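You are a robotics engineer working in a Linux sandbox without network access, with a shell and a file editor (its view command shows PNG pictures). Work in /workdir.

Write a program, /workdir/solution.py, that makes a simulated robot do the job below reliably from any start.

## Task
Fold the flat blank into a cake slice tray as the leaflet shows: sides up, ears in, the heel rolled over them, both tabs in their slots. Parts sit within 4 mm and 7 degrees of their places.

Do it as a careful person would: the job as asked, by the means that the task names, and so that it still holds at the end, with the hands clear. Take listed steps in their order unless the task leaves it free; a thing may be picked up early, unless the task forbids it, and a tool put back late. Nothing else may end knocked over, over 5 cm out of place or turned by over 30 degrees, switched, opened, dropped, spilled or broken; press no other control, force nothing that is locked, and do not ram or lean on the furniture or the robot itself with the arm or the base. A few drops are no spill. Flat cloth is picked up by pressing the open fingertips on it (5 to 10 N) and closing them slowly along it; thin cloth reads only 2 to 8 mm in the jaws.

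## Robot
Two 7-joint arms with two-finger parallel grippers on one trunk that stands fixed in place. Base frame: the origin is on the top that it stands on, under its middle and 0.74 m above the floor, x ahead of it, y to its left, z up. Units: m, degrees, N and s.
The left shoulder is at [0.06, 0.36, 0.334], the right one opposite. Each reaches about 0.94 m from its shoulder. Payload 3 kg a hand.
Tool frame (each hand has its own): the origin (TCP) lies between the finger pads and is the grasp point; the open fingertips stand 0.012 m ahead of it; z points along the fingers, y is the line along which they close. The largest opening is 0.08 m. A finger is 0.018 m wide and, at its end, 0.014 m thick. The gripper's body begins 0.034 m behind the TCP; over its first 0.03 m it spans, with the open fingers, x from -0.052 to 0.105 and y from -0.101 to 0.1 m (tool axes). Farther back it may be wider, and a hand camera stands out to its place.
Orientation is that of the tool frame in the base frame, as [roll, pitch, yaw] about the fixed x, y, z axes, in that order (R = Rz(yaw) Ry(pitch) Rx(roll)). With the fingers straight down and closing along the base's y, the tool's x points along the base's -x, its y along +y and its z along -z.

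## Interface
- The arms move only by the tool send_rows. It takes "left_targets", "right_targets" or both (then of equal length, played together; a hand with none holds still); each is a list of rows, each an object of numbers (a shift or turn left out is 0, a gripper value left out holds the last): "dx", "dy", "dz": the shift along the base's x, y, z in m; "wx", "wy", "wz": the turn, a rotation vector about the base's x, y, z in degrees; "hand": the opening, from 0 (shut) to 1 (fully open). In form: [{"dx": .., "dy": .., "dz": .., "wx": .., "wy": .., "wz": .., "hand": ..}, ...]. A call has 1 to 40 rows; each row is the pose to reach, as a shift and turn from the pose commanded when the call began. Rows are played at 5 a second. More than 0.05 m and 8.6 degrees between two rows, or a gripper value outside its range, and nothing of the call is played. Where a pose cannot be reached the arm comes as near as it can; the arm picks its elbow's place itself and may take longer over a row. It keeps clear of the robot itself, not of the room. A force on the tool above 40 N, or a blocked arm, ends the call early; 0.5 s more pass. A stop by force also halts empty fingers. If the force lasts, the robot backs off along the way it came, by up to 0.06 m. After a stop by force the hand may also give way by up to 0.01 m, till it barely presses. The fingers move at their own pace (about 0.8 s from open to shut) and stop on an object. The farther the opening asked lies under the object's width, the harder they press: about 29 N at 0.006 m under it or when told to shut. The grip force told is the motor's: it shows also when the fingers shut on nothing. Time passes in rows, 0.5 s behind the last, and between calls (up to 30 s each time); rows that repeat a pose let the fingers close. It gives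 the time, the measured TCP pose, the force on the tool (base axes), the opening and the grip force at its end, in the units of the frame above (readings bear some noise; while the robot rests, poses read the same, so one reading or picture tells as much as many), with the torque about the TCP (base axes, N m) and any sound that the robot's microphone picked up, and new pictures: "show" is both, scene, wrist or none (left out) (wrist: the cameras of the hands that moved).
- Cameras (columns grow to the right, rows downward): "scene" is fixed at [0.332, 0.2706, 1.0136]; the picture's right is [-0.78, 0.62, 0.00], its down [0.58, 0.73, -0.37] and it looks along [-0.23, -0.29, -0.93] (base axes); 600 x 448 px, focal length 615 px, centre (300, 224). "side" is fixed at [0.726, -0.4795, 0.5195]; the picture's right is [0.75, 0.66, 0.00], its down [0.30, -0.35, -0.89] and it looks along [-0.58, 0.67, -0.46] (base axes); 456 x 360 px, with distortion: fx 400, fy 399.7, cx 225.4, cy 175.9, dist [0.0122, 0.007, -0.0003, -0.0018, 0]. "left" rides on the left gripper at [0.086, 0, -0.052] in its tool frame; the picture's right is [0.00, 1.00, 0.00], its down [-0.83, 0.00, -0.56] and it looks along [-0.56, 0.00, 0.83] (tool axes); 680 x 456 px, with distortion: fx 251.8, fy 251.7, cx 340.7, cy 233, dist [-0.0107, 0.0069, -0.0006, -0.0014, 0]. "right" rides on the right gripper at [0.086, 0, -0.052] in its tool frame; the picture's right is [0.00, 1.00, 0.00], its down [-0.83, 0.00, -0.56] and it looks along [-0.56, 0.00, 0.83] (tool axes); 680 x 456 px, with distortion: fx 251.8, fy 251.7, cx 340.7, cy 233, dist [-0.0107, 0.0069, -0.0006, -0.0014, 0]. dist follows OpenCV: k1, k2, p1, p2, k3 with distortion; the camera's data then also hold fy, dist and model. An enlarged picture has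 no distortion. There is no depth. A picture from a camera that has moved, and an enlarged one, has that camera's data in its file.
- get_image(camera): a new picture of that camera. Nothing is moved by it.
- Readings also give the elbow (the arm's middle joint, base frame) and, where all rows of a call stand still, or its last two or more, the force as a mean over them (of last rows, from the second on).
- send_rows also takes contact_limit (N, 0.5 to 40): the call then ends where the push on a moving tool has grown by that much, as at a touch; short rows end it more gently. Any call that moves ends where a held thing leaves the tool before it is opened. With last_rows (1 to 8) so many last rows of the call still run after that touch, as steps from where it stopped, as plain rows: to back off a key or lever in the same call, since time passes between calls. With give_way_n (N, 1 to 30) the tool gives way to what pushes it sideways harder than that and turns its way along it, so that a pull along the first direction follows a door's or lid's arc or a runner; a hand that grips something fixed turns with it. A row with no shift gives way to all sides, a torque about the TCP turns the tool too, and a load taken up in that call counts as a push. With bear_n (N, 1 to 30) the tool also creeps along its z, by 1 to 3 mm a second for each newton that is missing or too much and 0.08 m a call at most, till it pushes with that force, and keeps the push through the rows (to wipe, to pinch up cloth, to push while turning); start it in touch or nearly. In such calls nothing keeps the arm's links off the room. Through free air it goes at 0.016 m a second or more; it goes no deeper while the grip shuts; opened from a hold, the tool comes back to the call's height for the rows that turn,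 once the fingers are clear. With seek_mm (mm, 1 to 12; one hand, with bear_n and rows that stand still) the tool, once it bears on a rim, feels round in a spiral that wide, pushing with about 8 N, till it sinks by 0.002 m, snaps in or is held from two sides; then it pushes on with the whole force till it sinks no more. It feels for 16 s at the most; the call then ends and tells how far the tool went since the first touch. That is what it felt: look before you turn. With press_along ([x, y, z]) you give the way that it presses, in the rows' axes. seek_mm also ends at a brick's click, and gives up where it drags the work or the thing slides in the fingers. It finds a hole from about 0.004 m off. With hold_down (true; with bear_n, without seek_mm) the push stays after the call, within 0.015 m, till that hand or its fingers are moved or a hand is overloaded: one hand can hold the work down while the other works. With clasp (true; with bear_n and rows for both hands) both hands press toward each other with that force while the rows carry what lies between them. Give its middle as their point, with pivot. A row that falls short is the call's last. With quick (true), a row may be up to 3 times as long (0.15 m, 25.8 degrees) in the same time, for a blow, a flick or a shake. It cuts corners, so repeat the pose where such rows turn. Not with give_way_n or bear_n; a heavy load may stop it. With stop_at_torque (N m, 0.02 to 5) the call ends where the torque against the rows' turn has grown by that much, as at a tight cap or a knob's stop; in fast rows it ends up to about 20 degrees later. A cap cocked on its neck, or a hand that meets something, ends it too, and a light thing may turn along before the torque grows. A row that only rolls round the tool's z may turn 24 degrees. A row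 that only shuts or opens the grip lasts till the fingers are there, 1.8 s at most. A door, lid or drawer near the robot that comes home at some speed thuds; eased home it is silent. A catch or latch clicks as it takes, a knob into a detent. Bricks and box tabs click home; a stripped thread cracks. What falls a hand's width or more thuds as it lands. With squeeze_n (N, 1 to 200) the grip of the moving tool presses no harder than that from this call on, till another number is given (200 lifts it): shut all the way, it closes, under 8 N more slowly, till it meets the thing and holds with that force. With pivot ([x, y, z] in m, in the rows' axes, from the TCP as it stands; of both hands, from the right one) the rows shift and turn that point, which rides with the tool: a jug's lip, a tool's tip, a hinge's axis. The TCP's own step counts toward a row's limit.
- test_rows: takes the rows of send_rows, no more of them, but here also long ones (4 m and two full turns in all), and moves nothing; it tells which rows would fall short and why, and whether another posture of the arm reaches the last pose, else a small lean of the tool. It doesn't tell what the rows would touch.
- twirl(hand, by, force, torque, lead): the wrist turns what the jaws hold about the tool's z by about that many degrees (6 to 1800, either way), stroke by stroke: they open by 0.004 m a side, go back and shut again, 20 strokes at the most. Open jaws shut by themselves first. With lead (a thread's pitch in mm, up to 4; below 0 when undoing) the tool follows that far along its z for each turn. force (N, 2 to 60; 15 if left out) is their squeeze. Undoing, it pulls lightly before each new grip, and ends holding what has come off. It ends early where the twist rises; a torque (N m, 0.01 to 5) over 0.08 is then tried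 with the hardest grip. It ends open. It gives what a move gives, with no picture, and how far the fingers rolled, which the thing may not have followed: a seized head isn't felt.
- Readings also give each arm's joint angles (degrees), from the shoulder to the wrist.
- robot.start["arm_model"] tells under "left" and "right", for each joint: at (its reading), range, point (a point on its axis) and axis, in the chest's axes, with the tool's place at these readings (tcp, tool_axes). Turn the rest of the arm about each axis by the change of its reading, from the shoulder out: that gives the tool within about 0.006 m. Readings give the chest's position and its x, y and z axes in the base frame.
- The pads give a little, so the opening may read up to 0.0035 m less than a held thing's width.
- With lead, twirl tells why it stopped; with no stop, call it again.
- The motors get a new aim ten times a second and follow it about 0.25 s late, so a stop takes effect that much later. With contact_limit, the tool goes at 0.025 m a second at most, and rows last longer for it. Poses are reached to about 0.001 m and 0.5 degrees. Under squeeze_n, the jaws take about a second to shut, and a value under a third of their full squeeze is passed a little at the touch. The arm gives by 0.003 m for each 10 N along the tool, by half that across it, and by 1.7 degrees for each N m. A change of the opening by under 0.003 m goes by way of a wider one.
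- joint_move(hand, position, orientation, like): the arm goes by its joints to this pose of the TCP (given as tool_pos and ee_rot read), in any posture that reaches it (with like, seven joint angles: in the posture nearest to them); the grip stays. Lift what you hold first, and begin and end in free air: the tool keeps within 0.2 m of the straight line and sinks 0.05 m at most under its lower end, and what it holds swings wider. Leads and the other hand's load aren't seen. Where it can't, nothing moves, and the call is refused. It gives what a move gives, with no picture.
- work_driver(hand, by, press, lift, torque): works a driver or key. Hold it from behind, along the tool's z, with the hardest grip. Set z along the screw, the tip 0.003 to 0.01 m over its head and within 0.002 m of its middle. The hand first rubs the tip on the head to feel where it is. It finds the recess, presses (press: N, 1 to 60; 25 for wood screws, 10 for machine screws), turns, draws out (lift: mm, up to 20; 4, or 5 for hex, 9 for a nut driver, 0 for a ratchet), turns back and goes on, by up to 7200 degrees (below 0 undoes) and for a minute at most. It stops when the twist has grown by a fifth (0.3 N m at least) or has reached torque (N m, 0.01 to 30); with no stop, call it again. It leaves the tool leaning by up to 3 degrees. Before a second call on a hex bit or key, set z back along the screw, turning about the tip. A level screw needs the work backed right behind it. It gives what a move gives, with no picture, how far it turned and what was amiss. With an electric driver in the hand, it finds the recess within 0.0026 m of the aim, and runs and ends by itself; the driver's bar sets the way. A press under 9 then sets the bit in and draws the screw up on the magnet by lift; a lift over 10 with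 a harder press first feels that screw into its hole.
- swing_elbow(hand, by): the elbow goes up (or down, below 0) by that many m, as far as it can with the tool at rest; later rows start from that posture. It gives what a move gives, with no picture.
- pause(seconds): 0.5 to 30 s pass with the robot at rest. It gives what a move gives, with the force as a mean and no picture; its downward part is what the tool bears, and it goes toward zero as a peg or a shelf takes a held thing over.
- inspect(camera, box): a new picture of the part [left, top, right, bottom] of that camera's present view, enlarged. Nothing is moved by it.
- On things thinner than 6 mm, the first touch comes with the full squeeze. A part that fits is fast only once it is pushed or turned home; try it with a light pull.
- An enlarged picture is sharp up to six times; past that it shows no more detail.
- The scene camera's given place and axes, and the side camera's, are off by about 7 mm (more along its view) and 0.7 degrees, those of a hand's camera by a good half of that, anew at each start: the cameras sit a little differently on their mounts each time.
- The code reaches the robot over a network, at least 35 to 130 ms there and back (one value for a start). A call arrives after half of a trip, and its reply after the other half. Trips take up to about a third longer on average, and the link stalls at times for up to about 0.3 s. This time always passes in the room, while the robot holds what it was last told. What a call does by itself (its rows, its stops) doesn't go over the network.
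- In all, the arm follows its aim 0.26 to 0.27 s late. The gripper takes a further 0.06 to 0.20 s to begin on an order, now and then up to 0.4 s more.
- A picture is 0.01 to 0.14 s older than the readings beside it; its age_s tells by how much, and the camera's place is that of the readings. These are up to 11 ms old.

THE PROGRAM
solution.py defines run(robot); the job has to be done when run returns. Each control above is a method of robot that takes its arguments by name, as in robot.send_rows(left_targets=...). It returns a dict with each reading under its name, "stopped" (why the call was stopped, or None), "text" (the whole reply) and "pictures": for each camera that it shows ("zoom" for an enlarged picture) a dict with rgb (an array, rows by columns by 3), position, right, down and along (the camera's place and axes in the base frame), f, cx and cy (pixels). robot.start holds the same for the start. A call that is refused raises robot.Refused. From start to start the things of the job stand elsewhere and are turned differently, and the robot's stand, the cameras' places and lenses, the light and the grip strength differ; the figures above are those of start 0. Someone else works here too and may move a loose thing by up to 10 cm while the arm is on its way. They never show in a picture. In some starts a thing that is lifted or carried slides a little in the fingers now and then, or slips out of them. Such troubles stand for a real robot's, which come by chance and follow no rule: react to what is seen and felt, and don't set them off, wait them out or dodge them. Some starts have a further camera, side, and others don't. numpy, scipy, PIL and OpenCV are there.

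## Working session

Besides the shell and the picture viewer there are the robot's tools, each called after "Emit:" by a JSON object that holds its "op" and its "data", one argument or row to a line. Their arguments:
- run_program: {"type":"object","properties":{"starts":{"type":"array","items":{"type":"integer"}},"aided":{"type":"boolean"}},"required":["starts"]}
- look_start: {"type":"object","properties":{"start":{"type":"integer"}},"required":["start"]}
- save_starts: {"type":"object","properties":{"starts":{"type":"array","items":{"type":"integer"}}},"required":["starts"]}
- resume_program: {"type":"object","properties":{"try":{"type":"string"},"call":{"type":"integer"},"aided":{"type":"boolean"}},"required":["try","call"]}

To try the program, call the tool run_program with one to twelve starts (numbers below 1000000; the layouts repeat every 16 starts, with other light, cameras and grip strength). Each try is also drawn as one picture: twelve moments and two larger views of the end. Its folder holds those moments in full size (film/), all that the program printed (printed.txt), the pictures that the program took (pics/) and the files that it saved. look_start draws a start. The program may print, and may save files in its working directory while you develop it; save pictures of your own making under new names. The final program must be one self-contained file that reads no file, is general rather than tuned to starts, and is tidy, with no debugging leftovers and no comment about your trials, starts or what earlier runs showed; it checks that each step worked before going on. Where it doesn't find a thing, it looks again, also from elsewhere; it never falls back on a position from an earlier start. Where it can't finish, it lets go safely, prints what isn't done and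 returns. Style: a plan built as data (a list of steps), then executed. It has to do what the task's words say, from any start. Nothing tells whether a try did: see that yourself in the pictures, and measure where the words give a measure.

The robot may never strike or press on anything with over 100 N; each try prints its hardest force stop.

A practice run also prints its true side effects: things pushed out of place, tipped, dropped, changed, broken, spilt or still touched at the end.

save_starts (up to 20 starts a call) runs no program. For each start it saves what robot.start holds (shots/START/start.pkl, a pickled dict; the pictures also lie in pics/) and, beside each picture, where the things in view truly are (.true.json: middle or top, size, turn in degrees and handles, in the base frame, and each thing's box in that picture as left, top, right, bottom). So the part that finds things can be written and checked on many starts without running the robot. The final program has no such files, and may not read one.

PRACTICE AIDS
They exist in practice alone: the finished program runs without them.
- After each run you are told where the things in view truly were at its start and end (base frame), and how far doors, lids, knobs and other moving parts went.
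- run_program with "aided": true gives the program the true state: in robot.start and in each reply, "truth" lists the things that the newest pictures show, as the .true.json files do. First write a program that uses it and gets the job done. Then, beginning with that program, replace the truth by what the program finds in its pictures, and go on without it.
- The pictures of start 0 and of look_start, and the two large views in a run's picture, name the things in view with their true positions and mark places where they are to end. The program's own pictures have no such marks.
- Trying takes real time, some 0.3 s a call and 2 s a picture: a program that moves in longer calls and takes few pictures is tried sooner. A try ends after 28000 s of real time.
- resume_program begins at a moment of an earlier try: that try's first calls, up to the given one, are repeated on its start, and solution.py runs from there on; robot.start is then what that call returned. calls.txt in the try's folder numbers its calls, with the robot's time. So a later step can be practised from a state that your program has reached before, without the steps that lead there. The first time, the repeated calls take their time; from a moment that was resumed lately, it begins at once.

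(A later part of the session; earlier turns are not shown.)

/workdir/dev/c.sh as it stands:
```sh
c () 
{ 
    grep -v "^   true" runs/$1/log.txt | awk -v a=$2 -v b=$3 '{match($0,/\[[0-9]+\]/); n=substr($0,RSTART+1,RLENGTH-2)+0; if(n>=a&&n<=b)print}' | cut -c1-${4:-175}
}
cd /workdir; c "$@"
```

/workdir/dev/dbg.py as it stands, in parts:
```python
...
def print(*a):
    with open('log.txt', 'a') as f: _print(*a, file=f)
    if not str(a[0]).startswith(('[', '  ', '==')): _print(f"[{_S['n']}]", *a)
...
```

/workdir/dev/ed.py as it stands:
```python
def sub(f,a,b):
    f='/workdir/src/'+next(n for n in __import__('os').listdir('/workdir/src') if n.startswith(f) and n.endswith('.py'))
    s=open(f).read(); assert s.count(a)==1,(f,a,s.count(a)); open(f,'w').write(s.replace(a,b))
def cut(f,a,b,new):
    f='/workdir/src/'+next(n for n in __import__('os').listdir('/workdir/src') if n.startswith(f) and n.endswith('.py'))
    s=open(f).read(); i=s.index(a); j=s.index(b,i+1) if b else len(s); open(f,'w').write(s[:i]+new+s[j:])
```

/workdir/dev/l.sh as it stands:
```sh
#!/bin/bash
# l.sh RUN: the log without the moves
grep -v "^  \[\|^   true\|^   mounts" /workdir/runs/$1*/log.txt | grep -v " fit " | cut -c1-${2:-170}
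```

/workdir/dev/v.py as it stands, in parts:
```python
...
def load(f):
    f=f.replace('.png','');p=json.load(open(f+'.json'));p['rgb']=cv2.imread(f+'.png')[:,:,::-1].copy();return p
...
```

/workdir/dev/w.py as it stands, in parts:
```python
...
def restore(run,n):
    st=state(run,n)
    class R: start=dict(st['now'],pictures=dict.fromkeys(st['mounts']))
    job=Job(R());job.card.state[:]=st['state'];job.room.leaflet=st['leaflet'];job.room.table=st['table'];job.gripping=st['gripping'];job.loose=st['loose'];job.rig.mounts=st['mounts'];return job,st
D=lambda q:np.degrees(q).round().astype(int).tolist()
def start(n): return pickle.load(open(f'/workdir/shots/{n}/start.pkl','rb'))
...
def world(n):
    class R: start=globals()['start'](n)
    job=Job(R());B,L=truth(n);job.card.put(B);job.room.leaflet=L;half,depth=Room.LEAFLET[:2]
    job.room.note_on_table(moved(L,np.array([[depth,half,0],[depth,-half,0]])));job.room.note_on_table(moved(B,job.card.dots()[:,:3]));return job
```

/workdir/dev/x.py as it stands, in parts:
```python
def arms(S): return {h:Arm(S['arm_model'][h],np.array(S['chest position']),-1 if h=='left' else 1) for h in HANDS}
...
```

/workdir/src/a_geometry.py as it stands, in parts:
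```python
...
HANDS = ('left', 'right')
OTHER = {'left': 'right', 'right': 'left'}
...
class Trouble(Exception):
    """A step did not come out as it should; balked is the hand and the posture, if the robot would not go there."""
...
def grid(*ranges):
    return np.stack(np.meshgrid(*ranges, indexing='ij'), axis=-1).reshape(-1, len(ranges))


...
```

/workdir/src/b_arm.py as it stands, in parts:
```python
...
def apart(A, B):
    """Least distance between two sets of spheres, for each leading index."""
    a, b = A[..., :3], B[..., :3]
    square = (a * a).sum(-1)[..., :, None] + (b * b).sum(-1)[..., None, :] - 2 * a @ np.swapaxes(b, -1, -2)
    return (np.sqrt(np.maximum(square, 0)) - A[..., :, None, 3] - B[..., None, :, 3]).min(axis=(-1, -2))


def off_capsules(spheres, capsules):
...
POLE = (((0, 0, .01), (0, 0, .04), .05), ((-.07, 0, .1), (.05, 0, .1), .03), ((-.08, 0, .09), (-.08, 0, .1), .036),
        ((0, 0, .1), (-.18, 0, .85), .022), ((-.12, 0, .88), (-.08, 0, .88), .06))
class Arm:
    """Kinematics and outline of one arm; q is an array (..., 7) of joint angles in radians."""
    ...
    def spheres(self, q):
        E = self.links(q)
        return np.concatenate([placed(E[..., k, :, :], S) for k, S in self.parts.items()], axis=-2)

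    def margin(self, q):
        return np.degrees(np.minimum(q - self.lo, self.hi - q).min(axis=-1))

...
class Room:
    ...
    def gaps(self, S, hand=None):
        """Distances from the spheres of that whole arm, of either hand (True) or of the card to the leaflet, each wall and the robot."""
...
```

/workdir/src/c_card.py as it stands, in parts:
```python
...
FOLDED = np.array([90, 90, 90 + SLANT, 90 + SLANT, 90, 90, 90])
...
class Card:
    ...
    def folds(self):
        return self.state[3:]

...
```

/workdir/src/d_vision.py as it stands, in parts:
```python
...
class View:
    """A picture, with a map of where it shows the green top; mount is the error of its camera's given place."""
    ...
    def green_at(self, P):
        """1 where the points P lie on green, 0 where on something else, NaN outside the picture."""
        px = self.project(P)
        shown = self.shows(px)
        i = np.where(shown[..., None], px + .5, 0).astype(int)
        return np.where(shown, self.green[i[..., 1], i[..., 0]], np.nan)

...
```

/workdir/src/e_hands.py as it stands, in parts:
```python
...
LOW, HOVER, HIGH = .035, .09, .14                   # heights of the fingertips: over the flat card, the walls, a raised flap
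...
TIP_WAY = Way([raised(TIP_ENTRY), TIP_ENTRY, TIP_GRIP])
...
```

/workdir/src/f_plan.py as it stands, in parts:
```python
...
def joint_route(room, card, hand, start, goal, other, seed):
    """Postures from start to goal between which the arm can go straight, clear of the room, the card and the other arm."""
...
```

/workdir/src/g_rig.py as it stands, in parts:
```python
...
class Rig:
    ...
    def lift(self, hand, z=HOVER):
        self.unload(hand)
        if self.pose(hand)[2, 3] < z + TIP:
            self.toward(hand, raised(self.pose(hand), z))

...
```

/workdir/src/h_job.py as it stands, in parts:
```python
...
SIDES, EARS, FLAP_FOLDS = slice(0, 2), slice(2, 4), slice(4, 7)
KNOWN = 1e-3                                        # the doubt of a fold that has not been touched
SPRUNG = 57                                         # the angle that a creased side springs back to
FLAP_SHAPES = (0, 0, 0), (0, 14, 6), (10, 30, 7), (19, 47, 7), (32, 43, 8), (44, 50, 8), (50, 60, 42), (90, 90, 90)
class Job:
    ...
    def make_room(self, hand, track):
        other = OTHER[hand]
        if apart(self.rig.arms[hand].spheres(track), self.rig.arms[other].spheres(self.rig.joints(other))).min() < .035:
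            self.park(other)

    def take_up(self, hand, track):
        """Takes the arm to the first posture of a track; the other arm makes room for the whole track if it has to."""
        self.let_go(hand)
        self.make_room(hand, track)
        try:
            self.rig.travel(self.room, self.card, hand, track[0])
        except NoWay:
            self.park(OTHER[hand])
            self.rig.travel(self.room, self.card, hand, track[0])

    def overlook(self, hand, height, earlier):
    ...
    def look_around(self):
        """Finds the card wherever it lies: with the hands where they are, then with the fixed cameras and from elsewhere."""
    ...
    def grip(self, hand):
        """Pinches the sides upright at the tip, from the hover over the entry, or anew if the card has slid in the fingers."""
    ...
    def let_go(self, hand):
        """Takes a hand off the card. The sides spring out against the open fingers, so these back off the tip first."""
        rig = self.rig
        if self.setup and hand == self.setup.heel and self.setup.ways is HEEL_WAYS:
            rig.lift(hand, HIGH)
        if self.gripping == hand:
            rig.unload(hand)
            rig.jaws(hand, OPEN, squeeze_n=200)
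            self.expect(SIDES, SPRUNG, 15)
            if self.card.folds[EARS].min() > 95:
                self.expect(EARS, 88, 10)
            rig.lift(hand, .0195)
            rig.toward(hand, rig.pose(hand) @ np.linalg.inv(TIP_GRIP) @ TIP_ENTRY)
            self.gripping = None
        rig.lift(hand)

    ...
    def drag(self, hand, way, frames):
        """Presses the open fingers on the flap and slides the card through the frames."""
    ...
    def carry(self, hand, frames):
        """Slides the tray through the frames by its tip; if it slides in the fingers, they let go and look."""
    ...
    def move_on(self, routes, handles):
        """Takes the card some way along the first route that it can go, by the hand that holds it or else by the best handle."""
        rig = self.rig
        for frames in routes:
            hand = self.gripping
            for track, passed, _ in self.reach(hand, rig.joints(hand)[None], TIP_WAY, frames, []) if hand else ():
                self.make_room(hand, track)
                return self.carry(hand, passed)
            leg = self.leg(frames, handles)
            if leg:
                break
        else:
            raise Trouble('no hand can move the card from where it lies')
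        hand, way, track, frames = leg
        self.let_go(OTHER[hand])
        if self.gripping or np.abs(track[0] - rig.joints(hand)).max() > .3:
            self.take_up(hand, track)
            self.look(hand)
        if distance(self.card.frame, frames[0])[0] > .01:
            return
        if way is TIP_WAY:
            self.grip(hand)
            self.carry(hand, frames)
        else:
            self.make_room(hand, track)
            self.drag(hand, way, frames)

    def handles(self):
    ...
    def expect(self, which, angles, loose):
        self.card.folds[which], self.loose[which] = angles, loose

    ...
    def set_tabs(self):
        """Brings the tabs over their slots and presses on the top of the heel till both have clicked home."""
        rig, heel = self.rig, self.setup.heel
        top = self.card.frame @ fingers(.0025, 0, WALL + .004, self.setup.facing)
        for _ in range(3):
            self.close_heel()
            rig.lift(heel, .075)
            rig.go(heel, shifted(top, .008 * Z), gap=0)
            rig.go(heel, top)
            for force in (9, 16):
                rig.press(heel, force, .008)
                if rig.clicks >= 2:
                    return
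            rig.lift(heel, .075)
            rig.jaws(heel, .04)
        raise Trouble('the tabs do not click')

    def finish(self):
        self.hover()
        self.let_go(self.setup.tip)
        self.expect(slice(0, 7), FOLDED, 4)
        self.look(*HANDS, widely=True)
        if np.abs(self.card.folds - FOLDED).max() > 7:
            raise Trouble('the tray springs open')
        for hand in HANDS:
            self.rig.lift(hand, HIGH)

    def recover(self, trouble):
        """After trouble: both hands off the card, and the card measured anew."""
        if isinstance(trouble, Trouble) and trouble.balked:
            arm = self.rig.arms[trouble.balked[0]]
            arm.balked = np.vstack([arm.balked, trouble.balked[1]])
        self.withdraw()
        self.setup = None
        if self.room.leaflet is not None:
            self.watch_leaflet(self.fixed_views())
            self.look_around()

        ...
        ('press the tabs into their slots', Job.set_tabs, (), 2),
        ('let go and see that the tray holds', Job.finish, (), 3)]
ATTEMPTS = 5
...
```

```bash
cd /workdir; dev/l.sh 069_start13 200; dev/c.sh 069_start13 118 135 210 | awk '!/ fit /||s[$1]++<2';  dev/c.sh 069_start13 198 219 210
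```

```text
== [0] find the blank and the leaflet t 7
[3] leaflet [ 0.392 -0.115] 0 score 0.92
[3] find_card [  0.254  -0.041 261.333] score 1.00
[3] find_card [  0.254  -0.041 261.333] score 1.00
== [3] measure the blank and the cameras t 19
[5] find_card [  0.26   -0.035 262.   ] score 1.00
[22] find_card [  0.26   -0.035 262.   ] score 1.00
[24] leaflet [ 0.392 -0.121] 1 score 0.97
== [24] fold the left side up t 99
[24] setup L of 1: None t 100
[24] setup L of 30133: ease 20 merit 13 [0.29  0.208] -110 tip right 90 way 1 [[5, 15, 47, 147, -26, 25, 23], [54, 19, -32, 153, -139, -14, -37]] t 231
[24] leg right way 8/20 steps 16/16 to [0.28  0.198] -110 q [9, 14, 45, 152, -30, 30, -1]
[37] setup L of 1: ease 20 merit 5 [0.281 0.199] -110 tip right 90 way 1 [[20, 10, 35, 150, -15, 22, 15], [56, 18, -32, 153, -139, -14, -34]] t 301
[37] leg right way 8/20 steps 2/2 to [0.29  0.208] -110 q [36, 43, 36, 105, -31, 53, 17]
[46] setup L of 1: ease 20 merit 13 [0.29  0.208] -110 tip right 90 way 1 [[28, 11, 27, 148, -12, 23, 13], [54, 19, -32, 153, -139, -14, -37]] t 317
== [82] fold the right side up t 415
[82] setup R of 1: ease 20 merit 15 [0.291 0.211] -110 tip right 90 way 1 [[41, 11, 34, 149, -16, 23, 1], [51, 22, -29, 145, -145, -18, -30]] t 415
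== [125] turn the left ear in t 527
[125] setup ears of 1: None t 527
[125] setup ears of 30133: ease 20 merit 9 [0.301 0.077] 50 tip left -90 way 1 [[-9, 4, 27, 158, -5, 19, -107], [34, 10, 27, 149, -12, 23, -69]] t 584
[125] leg right way 0/9 steps 8/16 to [0.272 0.249] -75 q [29, 8, 35, 153, -12, 21, 5]
turn the left ear in: the right hand falls short of its way
[135] leaflet [ 0.392 -0.126] 1 score 0.61
== [137] turn the left ear in t 632
[137] setup ears of 1: None t 632
[137] setup ears of 30133: ease 20 merit 9 [0.301 0.077] 50 tip left -90 way 1 [[-9, 4, 27, 158, -5, 19, -107], [55, 9, 7, 149, -3, 22, -75]] t 686
[137] leg left way 2/9 steps 9/16 to [0.261 0.243] -50 q [76, 22, -61, 154, -150, -19, -106]
[148] setup ears of 1: None t 730
[148] leg right way 2/9 steps 9/16 to [0.29  0.205] -10 q [52, 43, 24, 104, -14, 32, -47]
[165] setup ears of 1: None t 774
[165] leg right way 2/9 steps 9/13 to [0.294 0.125] 30 q [35, 40, 37, 114, -22, 36, -82]
[174] setup ears of 1: None t 798
[174] leg right way 0/9 steps 5/5 to [0.301 0.077] 50 q [19, 58, 49, 84, -48, 60, -129]
[181] setup ears of 1: ease 20 merit 8 [0.3   0.078] 50 tip left -90 way 1 [[-9, 4, 27, 158, -5, 19, -107], [55, 9, 7, 149, -3, 22, -75]] t 822
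== [209] turn the right ear in t 894
turn the right ear in: the ear does not stay in
[224] leaflet [ 0.392 -0.126] 1 score 0.63
== [226] turn the right ear in t 943
[226] setup ears of 1: ease 20 merit 12 [0.293 0.071] 50 tip left -90 way 1 [[-8, 3, 27, 158, -4, 19, -107], [75, 8, -11, 150, 4, 22, -79]] t 943
[226] setup ears of 30133: ease 20 merit 12 [0.293 0.071] 50 tip left -90 way 1 [[-8, 3, 27, 158, -4, 19, -107], [75, 8, -11, 150, 4, 22, -79]] t 967
== [245] raise the heel wall t 1035
[245] setup heel of 1: ease 9 merit 3 [0.295 0.067] 50 tip left -90 way 1 [[8, 19, 10, 156, -30, 6, -83], [77, -4, -14, 155, -2, 29, -76]] t 1036
[245] setup heel of 30133: ease 17 merit 7 [0.325 0.094] 60 tip left -90 way 1 [[-14, 2, 27, 160, -2, 18, -104], [51, 2, 9, 148, 0, 31, -90]] t 1090
[247] setup heel of 1: ease 17 merit 10 [0.325 0.094] 60 tip left -90 way 1 [[4, 17, 9, 158, -28, 5, -80], [51, 1, 9, 148, 0, 31, -90]] t 1148
== [285] roll the heel over the ears t 1260
== [287] press the tabs into their slots t 1273
== [298] let go and see that the tray holds t 1302
the tray is folded
  [118] send r n39 p 154.8 -0.1 42.0 F 0.2 -1.4 -0.7 g 0.0/18
  [119] send r n13 p 176.4 -66.1 88.9 F -0.6 -0.4 0.1 g 0.0/18
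  [120] send l n1 p -9.9 18.7 2.2 F 0.1 -0.8 4.6 g 79.6/0
  [121] send l n1 p -10.4 18.2 3.4 F 0.4 -0.7 0.3 g 79.7/0
  [122] send l n2 p -10.1 18.4 35.7 F 0.1 1.5 0.2 g 79.7/0
  [123] send l n1 p -10.0 18.4 35.4 F -0.5 -0.5 -0.2 g 79.7/0
[125] fit 0.2912 0.2102 -109.6 moved [-0.488 -0.6 ] -0.3 folds [58 59 0 0 0 0 0] agree 1.22 130 stray 0.00 doubt 0.2 0.2 0.1 | err -1.0 0.5 0.4 true [58 60 0 0 0 0 0]
[125] fit 0.2912 0.2103 -109.7 moved [-0.589 -0.594] -0.3 folds [58 32 0 0 0 0 0] agree 0.98 106 stray 0.04 doubt 0.2 0.3 0.1 | err -1.1 0.4 0.3 true [58 60 0 0 0 0 0]
== [125] turn the left ear in t 527
[125] setup ears of 1: None t 527
[125] setup ears of 30133: ease 20 merit 9 [0.301 0.077] 50 tip left -90 way 1 [[-9, 4, 27, 158, -5, 19, -107], [34, 10, 27, 149, -12, 23, -69]] t 584
[125] leg right way 0/9 steps 8/16 to [0.272 0.249] -75 q [29, 8, 35, 153, -12, 21, 5]
  [126] send l n3 p -10.2 16.3 90.3 F 0.3 0.1 -0.2 g 79.7/0
  [127] send r n7 p 199.7 0.8 19.5 F -0.4 -0.7 0.3 g 79.9/0
  [128] send r n5 p 165.2 -1.0 20.5 F 0.3 0.2 -0.6 g 79.9/0
  [129] send r n5 p 165.1 -0.9 20.5 F 0.0 -0.4 -0.5 g 17.0/9
  [130] send r n14 p 133.1 23.9 20.5 F 3.2 -1.0 -0.6 g 16.9/9 TEXT ['right hand out of reach, approached as far as the arm can: row 7 (row 7: the arm would meet the other arm; short by 0.004 m and 2.0 degrees)'
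  [131] send r n5 p 165.2 -1.0 20.6 F 2.8 -0.1 0.2 g 80.0/0
  [132] send r n2 p 199.8 -0.0 20.8 F -0.3 -0.7 0.5 g 80.0/0
  [133] send r n3 p 198.5 -0.4 89.1 F -0.8 0.3 -0.9 g 80.0/0
[135] leaflet [ 0.392 -0.126] 1 score 0.61
  [198] send l n1 p 166.7 1.4 15.5 F 1.0 0.3 8.3 g 16.2/10
  [199] send l n1 p 167.0 1.2 14.2 F 1.1 1.9 16.5 g 15.7/9
  [200] send l n1 p 166.9 0.8 14.1 F -0.5 3.3 18.0 g 15.8/9
  [201] send l n1 p 166.9 0.6 14.1 F 0.0 1.2 18.6 g 15.8/9
[203] fit 0.2986 0.0755 49.6 moved [ 0.803 -1.538] 0.4 folds [92 92 0 0 0 0 0] agree 0.63 81 stray 0.01 doubt 0.2 0.3 0.1 | err -0.5 -0.8 -0.4 true [90 91 0 0 0 1 0]
  [204] send r n6 p -65.1 81.6 40.8 F -0.3 0.3 0.1 g 79.9/0
  [205] send r n39 p -72.5 38.0 43.2 F 0.2 -0.5 0.3 g 79.9/0
  [206] send r n2 p -74.2 38.3 89.7 F 0.4 1.2 0.3 g 79.9/0
  [207] send r n2 p -59.1 0.6 90.5 F -0.0 0.8 0.4 g 79.9/0
[209] fit 0.3015 0.0718 51.1 moved [-0.979 -4.55 ] 1.5 folds [93 87 90 0 0 0 0] agree 0.46 60 stray 0.00 doubt 0.3 0.3 0.2 | err -1.2 -0.3 0.1 true [90 92 87 0 0 1 0]
[209] fit 0.3013 0.0718 51.2 moved [-1.07 -4.389] 1.5 folds [92 87 0 0 0 0 0] agree 0.42 56 stray 0.09 doubt 0.3 0.3 0.2 | err -1.3 -0.0 0.2 true [90 92 87 0 0 1 0]
[209] fit 0.3013 0.0718 51.1 moved [-1.069 -4.357] 1.5 folds [92 87 30 0 0 0 0] agree 0.39 51 stray 0.07 doubt 0.3 0.3 0.2 | err -1.3 -0.0 0.1 true [90 92 87 0 0 1 0]
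[209] fit 0.3019 0.0720 51.0 moved [-0.568 -4.705] 1.4 folds [93 88 74 0 0 0 0] agree 0.53 57 stray 0.03 doubt 0.2 0.4 0.2 | err -0.8 -0.5 0.0 true [90 92 87 0 0 1 0]
[209] fit 0.3015 0.0718 51.1 moved [-0.924 -4.577] 1.4 folds [93 87 90 0 0 0 0] agree 0.48 60 stray 0.00 doubt 0.3 0.3 0.2 | err -1.2 -0.4 0.1 true [90 92 87 0 0 1 0]
== [209] turn the right ear in t 894
[211] fit 0.3020 0.0714 51.2 moved [-0.023 -0.628] 0.1 folds [93 88 91 0 0 0 0] agree 0.45 57 stray 0.00 doubt 0.2 0.3 0.2 | err -0.5 -0.1 0.2 true [90 92 87 0 0 1 0]
  [212] send r n6 p -65.7 -84.3 40.7 F -0.5 -0.2 0.8 g 79.9/0
  [213] send r n39 p -72.4 -35.9 43.9 F -0.6 0.6 0.3 g 79.9/0
  [214] send r n2 p -72.6 -36.9 88.8 F 0.2 -0.6 -0.4 g 79.9/0
  [215] send r n2 p -60.1 0.6 89.3 F 0.2 0.3 0.3 g 79.9/0
[217] fit 0.2991 0.0731 49.9 moved [-0.444 3.333] -1.4 folds [93 88 90 90 0 0 0] agree 0.46 62 stray 0.00 doubt 0.2 0.3 0.1 | err -0.5 -1.0 -0.1 true [ 90 92 87 118 0 1 0]
[217] fit 0.2991 0.0731 49.8 moved [-0.396 3.342] -1.4 folds [93 88 91 17 0 0 0] agree 0.53 68 stray 0.00 doubt 0.2 0.3 0.1 | err -0.4 -1.1 -0.2 true [ 90 92 87 118 0 1 0]
[217] fit 0.2991 0.0731 49.8 moved [-0.441 3.322] -1.4 folds [93 88 91 29 0 0 0] agree 0.47 62 stray 0.00 doubt 0.2 0.3 0.1 | err -0.5 -1.1 -0.2 true [ 90 92 87 118 0 1 0]
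[217] fit 0.2991 0.0731 49.9 moved [-0.444 3.333] -1.4 folds [93 88 90 60 0 0 0] agree 0.46 62 stray 0.00 doubt 0.2 0.3 0.1 | err -0.5 -1.0 -0.1 true [ 90 92 87 118 0 1 0]
[217] fit 0.2991 0.0731 49.9 moved [-0.444 3.333] -1.4 folds [93 88 90 90 0 0 0] agree 0.46 62 stray 0.00 doubt 0.2 0.3 0.1 | err -0.5 -1.0 -0.1 true [ 90 92 87 118 0 1 0]
  [218] send l n1 p 166.3 4.3 15.3 F -0.9 0.8 -0.6 g 14.3/10
  [219] send l n5 p 166.4 4.3 15.2 F 0.2 -0.7 -1.0 g 79.9/0
```

```bash
cd /workdir; cat > /tmp/e2.py <<'EOF'
exec(open('/workdir/dev/ed.py').read())
sub('h', """        if way is TIP_WAY:
            self.grip(hand)
            self.carry(hand, frames)
        else:
            self.make_room(hand, track)
            self.drag(hand, way, frames)
""", """        self.make_room(hand, track)
        if way is TIP_WAY:
            self.grip(hand)
            self.carry(hand, frames)
        else:
            self.drag(hand, way, frames)
""")
sub('h', """            self.expect(SIDES, SPRUNG, 15)
            if self.card.folds[EARS].min() > 95:
                self.expect(EARS, 88, 10)
""", """            if rig.clicks < TABS:
                self.expect(SIDES, SPRUNG, 15)
                if self.card.folds[EARS].min() > 95:
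                    self.expect(EARS, 88, 10)
""")
sub('h', """                if rig.clicks >= 2:
                    return
""", """                if rig.clicks >= TABS:
                    return self.expect(slice(0, 7), FOLDED, 4)
""")
sub('h', "SPRUNG = 57 ", "TABS = 2\nSPRUNG = 57 ")
cut('h', "    def finish(self):", "    def recover(self", '''    def release(self):
        for hand in sorted(HANDS, key=lambda hand: hand == self.gripping):
            self.let_go(hand)
        for hand in HANDS:
            self.rig.lift(hand, HIGH)
        self.look_around()

    def verify(self):
        if np.max(FOLDED - self.card.folds) > 12:
            raise Trouble('the tray springs open')

''')
sub('h', "        ('let go and see that the tray holds', Job.finish, (), 3)]", "        ('take the hands off', Job.release, (), 0),\n        ('see that the tray holds', Job.verify, (), 4)]")
EOF
python3 /tmp/e2.py; ls runs/069_start2/ | head -30; cat > /tmp/a.py <<'EOF'
exec(open('/workdir/dev/w.py').read())
job,st=restore('069_start2',57)
room=job.room;L,R=job.rig.arms['left'],job.rig.arms['right']
print(np.degrees(L.lo),np.degrees(L.hi))
def why(hand,q,other):
    arm=job.rig.arms[hand];q=np.radians(q);S=arm.spheres(q)
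    print(hand,D(q),'gaps',np.array(room.gaps(S,hand))*1000,'pole',[round(off_capsules(S,(c,))*1000) for c in POLE],'own stand',round(off_capsules(S[arm.upper:],arm.stand+arm.foot)*1000),'self',round(apart(S[:arm.upper],S[arm.wrist:])*1000),
      'other',round(apart(S,job.rig.arms[OTHER[hand]].spheres(np.radians(other)))*1000), 'margin',arm.margin(q).round())
for q in ([-12,34,74,151,-63,34,-1],[-21,35,81,158,-66,37,-3],[-23,36,83,158,-65,38,-4],[-31,40,89,164,-72,42,-3],[-21,27,81,157,-57,32,-56]): why('left',q,[0,-40,0,135,0,85,0])
why('right',[85,11,20,164,147,-6,17],[-21,27,81,157,-57,32,-56])
for seed in range(4):
    t=time.time()
    try:
        w=joint_route(room,job.card,'right',np.radians([0,-40,0,135,0,85,0]),np.radians([85,11,20,164,147,-6,17]),np.radians([-21,27,81,157,-57,32,-56]),seed);print(seed,[D(q) for q in w],time.time()-t)
    except NoWay: print(seed,'none',time.time()-t)
EOF
python3 /tmp/a.py; cat dev/probe.py; cat dev/pa.py
```

```text
calls.txt
film
film.png
log.txt
pics
printed.txt
solution.py
state_000.txt
state_003.txt
state_028.txt
state_057.txt
[-164.  -99. -164.    6. -164.  -33. -209.] [164.  99. 164. 174. 164. 179. 119.]
left [-12, 34, 74, 151, -63, 34, -1] gaps [ 77.713 232.718 153.925  54.618 412.099  19.329] pole [77, 19, 128, 64, 386] own stand 137 self 125 other 181 margin 23.0
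left [-21, 35, 81, 158, -66, 37, -3] gaps [ 94.411 232.028 154.795  34.974 448.797  28.338] pole [67, 28, 121, 65, 403] own stand 101 self 83 other 207 margin 16.0
left [-23, 36, 83, 158, -65, 38, -4] gaps [ 96.044 232.363 153.086  29.669 447.599  28.413] pole [70, 28, 124, 67, 410] own stand 102 self 83 other 208 margin 16.0
left [-31, 40, 89, 164, -72, 42, -3] gaps [116.285 232.958 148.649   7.362 476.242  39.095] pole [74, 39, 128, 82, 441] own stand 67 self 49 other 234 margin 10.0
left [-21, 27, 81, 157, -57, 32, -56] gaps [ 69.861 225.33  185.244  44.403 405.45   57.133] pole [114, 57, 171, 107, 363] own stand 115 self 92 other 193 margin 17.0
right [85, 11, 20, 164, 147, -6, 17] gaps [161.951 130.752 363.398 507.125  91.205  21.841] pole [52, 45, 74, 26, 231] own stand 22 self 89 other 44 margin 10.0
0 none 21.979742527008057
1 none 19.179064512252808
2 none 20.4040048122406
3 none 22.376451015472412

def run(robot):
    import json
    job = Job(robot); rig, room = job.rig, job.room; _S['verbose'] = 0
    job.survey()
    rng = np.random.default_rng(int(abs(rig.now['left_tool_pos'][1]) * 1e4)); out = []
    for hand in HANDS:
        job.park(OTHER[hand]); arm = rig.arms[hand]
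        F = flat(*np.c_[rng.uniform(-.12, .24, 1500), rng.uniform(-.26, .26, 1500), rng.uniform(0, 360, 1500)].T)
        o, tr, e = tracks(room, hand, F, [fingers(0, 0, .1, 0)])
        q = tr[:, 0]; g = room.gaps(arm.spheres(q), hand)[2]
        ok = (e > .012) & (g < .045); q = q[ok]
        w = 1 + 3 * (arm.place(q)[:, 0, 3] < .06); pick = rng.choice(len(q), 14, replace=False, p=w / w.sum())
        for p in sorted(q[pick], key=lambda p: (abs(p[4]) > 1.6, p[6])):
            try: rig.travel(room, job.card, hand, p)
            except Trouble as t: print('travel', t); continue
            here, n = rig.pose(hand), 0
            for _ in range(120):
                d = unit(rng.normal(size=3) * [1, 1, .6] - [0, 0, .3]) * .0035; a = rng.normal() * .5
                poses = [pose(here[:3, 3] + d * i, rot(Z, a * i) @ here[:3, :3]) for i in range(1, 41)]
                Q, qq = [], rig.joints(hand)[None]
                for T in poses:
                    qq, there = arm.solve(qq, T)
                    if not there[0] or arm.margin(qq)[0] < 3 or T[2, 3] < .012: break
                    Q.append(qq[0])
                if len(Q) < 5 or room.gaps(arm.spheres(np.array(Q)), hand)[2].min() > -.012: continue
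                rows = [dict(zip(('dx', 'dy', 'dz', 'wx', 'wy', 'wz'), map(float, [*(T - here)[:3, 3], *np.degrees(turn_between(here, T))]))) for T in poses[:len(Q)]]
                r = robot.test_rows(**{hand + '_targets': rows})
                out.append(dict(hand=hand, Q=np.round(Q, 4).tolist(), other=rig.joints(OTHER[hand]).tolist(), text=r['text'][:400])); n += 1
                if n == 14: break
    json.dump(dict(model=rig.now['arm_model'], chest=rig.now['chest position'], out=out), open('probe.json', 'w'))
    print('probes', len(out))
exec(open('/workdir/dev/w.py').read())
import collections
recs=[]
for run in sorted(glob.glob('/workdir/runs/06[7-9]_start*/probe.json')):
    d=json.load(open(run));arms={h:Arm(d['model'][h],np.array(d['chest']),h) for h in HANDS};room=Room(arms);room.leaflet=flat(2,0,0)
    for o in d['out']:
        m=re.search(r'\(row (\d+): ([^;]*); short by ([\d.]+) m',o['text']);Q=np.array(o['Q'])
        if m:
            k=int(m[1])-1;f=float(m[3])/.0035
            q=Q[k]+(Q[max(k-1,0)]-Q[k])*f;why=m[2]
        else: q=Q[-1];why='ok';k=len(Q)
        recs.append(dict(hand=o['hand'],q=q,why=why,Q=Q,k=k,arms=arms,other=np.array(o['other']),text=o['text'],short=float(m[3]) if m else 0))
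names=sum([[f'{k}.{i}' for i in range(len(P))] for k,P in arms['left'].parts.items()],[])
def nearest(r,q):
    h=r['hand'];arm=r['arms'][h];S=arm.spheres(q)
    obs={f'pole{i}':[c] for i,c in enumerate(POLE)}
    for n,a in r['arms'].items():
        w='own' if n==h else 'oth'
        obs[w+'stand']=a.stand;obs[w+'foot']=a.foot
        if n!=h: obs[w+'sh']=a.shoulder
    out=[]
    for k,c in obs.items():
        d=off_capsules(S[:,None],c)
        if k[:3]=='own': d[:arm.upper]=1
        i=d.argmin();out.append((d[i],k,names[i],S[i]))
    out.append((apart(S[:arm.upper],S[arm.wrist:]),'self','',0))
    out.append((apart(S,r['arms'][OTHER[h]].spheres(r['other'])),'other','',0))
    return sorted(out,key=lambda o:o[0])
if __name__=='__main__':
    print(collections.Counter(r['why'] for r in recs))
    G=collections.defaultdict(list)
    for r in recs:
        if 'meet' in r['why']:
            n=nearest(r,r['q'])[0];G[r['why'][-9:],n[1],n[2].split('.')[0]].append(n[0]*1000)
    for k in sorted(G): print(k,len(G[k]),np.percentile(G[k],[0,25,50,75,100]).round())
    print(collections.Counter(r['short'] for r in recs))
    print([r['text'] for r in recs if r['why']=='ok'][:2])
```

```bash
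cd /workdir; cat > /tmp/a.py <<'EOF'
exec(open('/workdir/dev/w.py').read())
import re as _re
job=world(2);room=job.room
# self distance and wall gaps of all accepted joint moves
rows=[]
for f in glob.glob('/workdir/runs/06[0-9]_start*/log.txt'):
    for l in open(f):
        m=_re.match(r'  \[\d+\] join (\w) .* q (\[.*\]) dq',l)
        if m:
            h='left' if m[1]=='l' else 'right';arm=job.rig.arms[h];q=np.radians(eval(m[2]));S=arm.spheres(q)
            rows.append((apart(S[:arm.upper],S[arm.wrist:]),(S[4:,1]+S[4:,3]).max(),f.split('/')[3],h,m[2]))
for r in sorted(rows)[:8]: print(r)
print()
for r in sorted([r for r in rows if r[2].endswith('start2')],key=lambda r:-r[1])[:5]: print(r)
for r in sorted([r for r in rows if r[2].endswith('start4')],key=lambda r:-r[1])[:5]: print(r)
EOF
python3 /tmp/a.py; ls shots runs/069_start2/pics | head -60
```

```text
(np.float64(0.0582768306954687), np.float64(0.4769176222982668), '069_start13', 'left', '[88, 24, -90, 159, -132, -15, -64]')
(np.float64(0.058411361390280594), np.float64(0.45119100510420923), '065_start4', 'left', '[-54, 3, 77, 166, -26, 10, -104]')
(np.float64(0.059595043236213854), np.float64(0.460083643651966), '065_start4', 'left', '[-56, 3, 74, 166, -25, 9, -105]')
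(np.float64(0.06340611248330798), np.float64(0.4458551699438345), '064_start4', 'left', '[-43, 10, 87, 164, -36, 20, -95]')
(np.float64(0.06927373721232212), np.float64(-0.02969659782798508), '066_start2', 'right', '[50, 6, 26, 162, -139, -14, -128]')
(np.float64(0.0719681330720603), np.float64(-0.16212914027579242), '069_start11', 'right', '[62, 8, -46, 160, -153, -11, -10]')
(np.float64(0.07276847512659708), np.float64(0.4540691870032423), '065_start4', 'left', '[-37, 15, 84, 162, -38, 19, -76]')
(np.float64(0.07403276350726253), np.float64(0.46591280367784677), '064_start4', 'left', '[-53, 0, 59, 165, -22, 5, -105]')

(np.float64(0.25055808043416217), np.float64(0.4869842867120332), '068_start2', 'left', '[14, -26, 1, 138, 3, 73, -1]')
(np.float64(0.25888020026436026), np.float64(0.4855591202446054), '069_start2', 'left', '[24, -23, 2, 138, 6, 69, -2]')
(np.float64(0.24481846091361634), np.float64(0.4825967465367915), '069_start2', 'left', '[5, -31, 0, 138, 0, 76, 1]')
(np.float64(0.27233476932888834), np.float64(0.4793279883695235), '069_start2', 'left', '[34, -22, 5, 140, 13, 58, 0]')
(np.float64(0.28119354123640444), np.float64(0.47595215874824487), '065_start2', 'left', '[26, -28, 15, 110, -13, 81, -24]')
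(np.float64(0.24515324116232914), np.float64(0.4860593011310333), '065_start4', 'left', '[10, -32, 3, 137, 0, 78, 9]')
(np.float64(0.2438713238664482), np.float64(0.4747915565313144), '064_start4', 'left', '[0, -40, 0, 135, 0, 85, 0]')
(np.float64(0.2438713238664482), np.float64(0.4747915565313144), '065_start4', 'left', '[0, -40, 0, 135, 0, 85, 0]')
(np.float64(0.2454119798392234), np.float64(0.473345150381728), '064_start4', 'left', '[0, -39, 1, 135, 0, 84, -1]')
(np.float64(0.2472392127971261), np.float64(0.47032629836050677), '065_start4', 'left', '[39, -20, 6, 147, 1, 54, 27]')
runs/069_start2/pics:
000_left.json
000_left.png
000_right.json
000_right.png
000_scene.json
000_scene.png
000_side.json
000_side.png
002_scene.json
002_scene.png
003_side.json
003_side.png
008_left.json
008_left.png
011_left.json
011_left.png
015_left.json
015_left.png
026_right.json
026_right.png
030_right.json
030_right.png
032_right.json
032_right.png
033_scene.json
033_scene.png
034_side.json
034_side.png
043_left.json
043_left.png
053_left.json
053_left.png
055_left.json
055_left.png
063_left.json
063_left.png
066_scene.json
066_scene.png
067_side.json
067_side.png
068_left.json
068_left.png
069_right.json
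069_right.png
072_left.json
072_left.png
082_left.json
082_left.png
086_left.json
086_left.png
095_left.json
095_left.png

shots:
0
1
10
11
12
```

```bash
cd /workdir; python3 dev/pa.py 2>&1 | cut -c1-200 | head -30; cat > /tmp/a.py <<'EOF'
exec(open('/workdir/dev/w.py').read())
from PIL import Image
for n in (2,18,34):
    s=start(n)
    for h in HANDS:
        arm=Arm(s['arm_model'][h],np.array(s['chest position']),h);S=arm.spheres(np.radians(s[h+'_joint angles']))
        print(n,h,(np.abs(S[4:,1])+S[4:,3]).max().round(3),(S[4:,0]+S[4:,3]).max().round(3))
# top-down mosaic of green from the start views of 2 and the run's views
s=start(2);views=[View(p,np.zeros(6)) for p in s['pictures'].values()]
import json
for f in sorted(glob.glob('/workdir/runs/069_start2/pics/0[0-3]*_*.json')):
    p=json.load(open(f));
    if 'position' not in p: print(p.keys());break
    p['rgb']=np.array(Image.open(f[:-4]+'png').convert('RGB'));views.append(View(p,np.zeros(6)))
xs=np.arange(.8,-.4,-.002);ys=np.arange(.9,-.9,-.002);G=grid(xs,ys,[0])
g=np.nanmax([np.nan_to_num(v.green_at(G),nan=-1) for v in views],axis=0).reshape(len(xs),len(ys))
im=np.zeros(g.shape+(3,),np.uint8);im[g>=0]=120;im[g>.8]=(0,200,0)
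for y in (-.6,-.5,.5,.6): im[:,np.abs(ys-y).argmin()]=(255,0,0)
for x in (0,.52,-.2): im[np.abs(xs-x).argmin()]=(255,0,0)
Image.fromarray(im).save('/workdir/view/a.png')
EOF
python3 /tmp/a.py
```

```text
Counter({"the arm would meet the robot's body": 464, 'the arm would meet the other arm': 171, 'ok': 135})
("ot's body", 'othfoot', '6') 151 [-15.  -6.  -4.  -2.   1.]
("ot's body", 'othsh', '4') 10 [-69. -46. -36. -26.  -9.]
("ot's body", 'othsh', '5') 13 [-12.  -6.  -5.  -3.  -0.]
("ot's body", 'pole0', '6') 1 [-11. -11. -11. -11. -11.]
("ot's body", 'pole1', '6') 129 [-43. -28. -21. -13.   2.]
("ot's body", 'pole2', '6') 2 [-22. -17. -12.  -7.  -2.]
("ot's body", 'pole3', '3') 1 [-13. -13. -13. -13. -13.]
("ot's body", 'pole3', '4') 88 [-66. -31. -13.   1.  10.]
("ot's body", 'pole3', '6') 69 [-11.  -5.  -2.   0.   7.]
('other arm', 'othfoot', '6') 27 [-22. -14.  -8.  -5.  -0.]
('other arm', 'othsh', '4') 23 [-79. -52. -36. -27.  -3.]
('other arm', 'othsh', '5') 103 [-17. -11. -10.  -3.   2.]
('other arm', 'othsh', '6') 18 [-36. -27. -19. -15.  -2.]
Counter({0.005: 184, 0.004: 172, 0.006: 149, 0: 135, 0.003: 110, 0.007: 20})
['every row is in reach', 'every row is in reach']
2 left 0.412 0.534
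2 right 0.618 0.496
18 left 0.417 0.54
18 right 0.575 0.434
34 left 0.416 0.539
34 right 0.589 0.386
```

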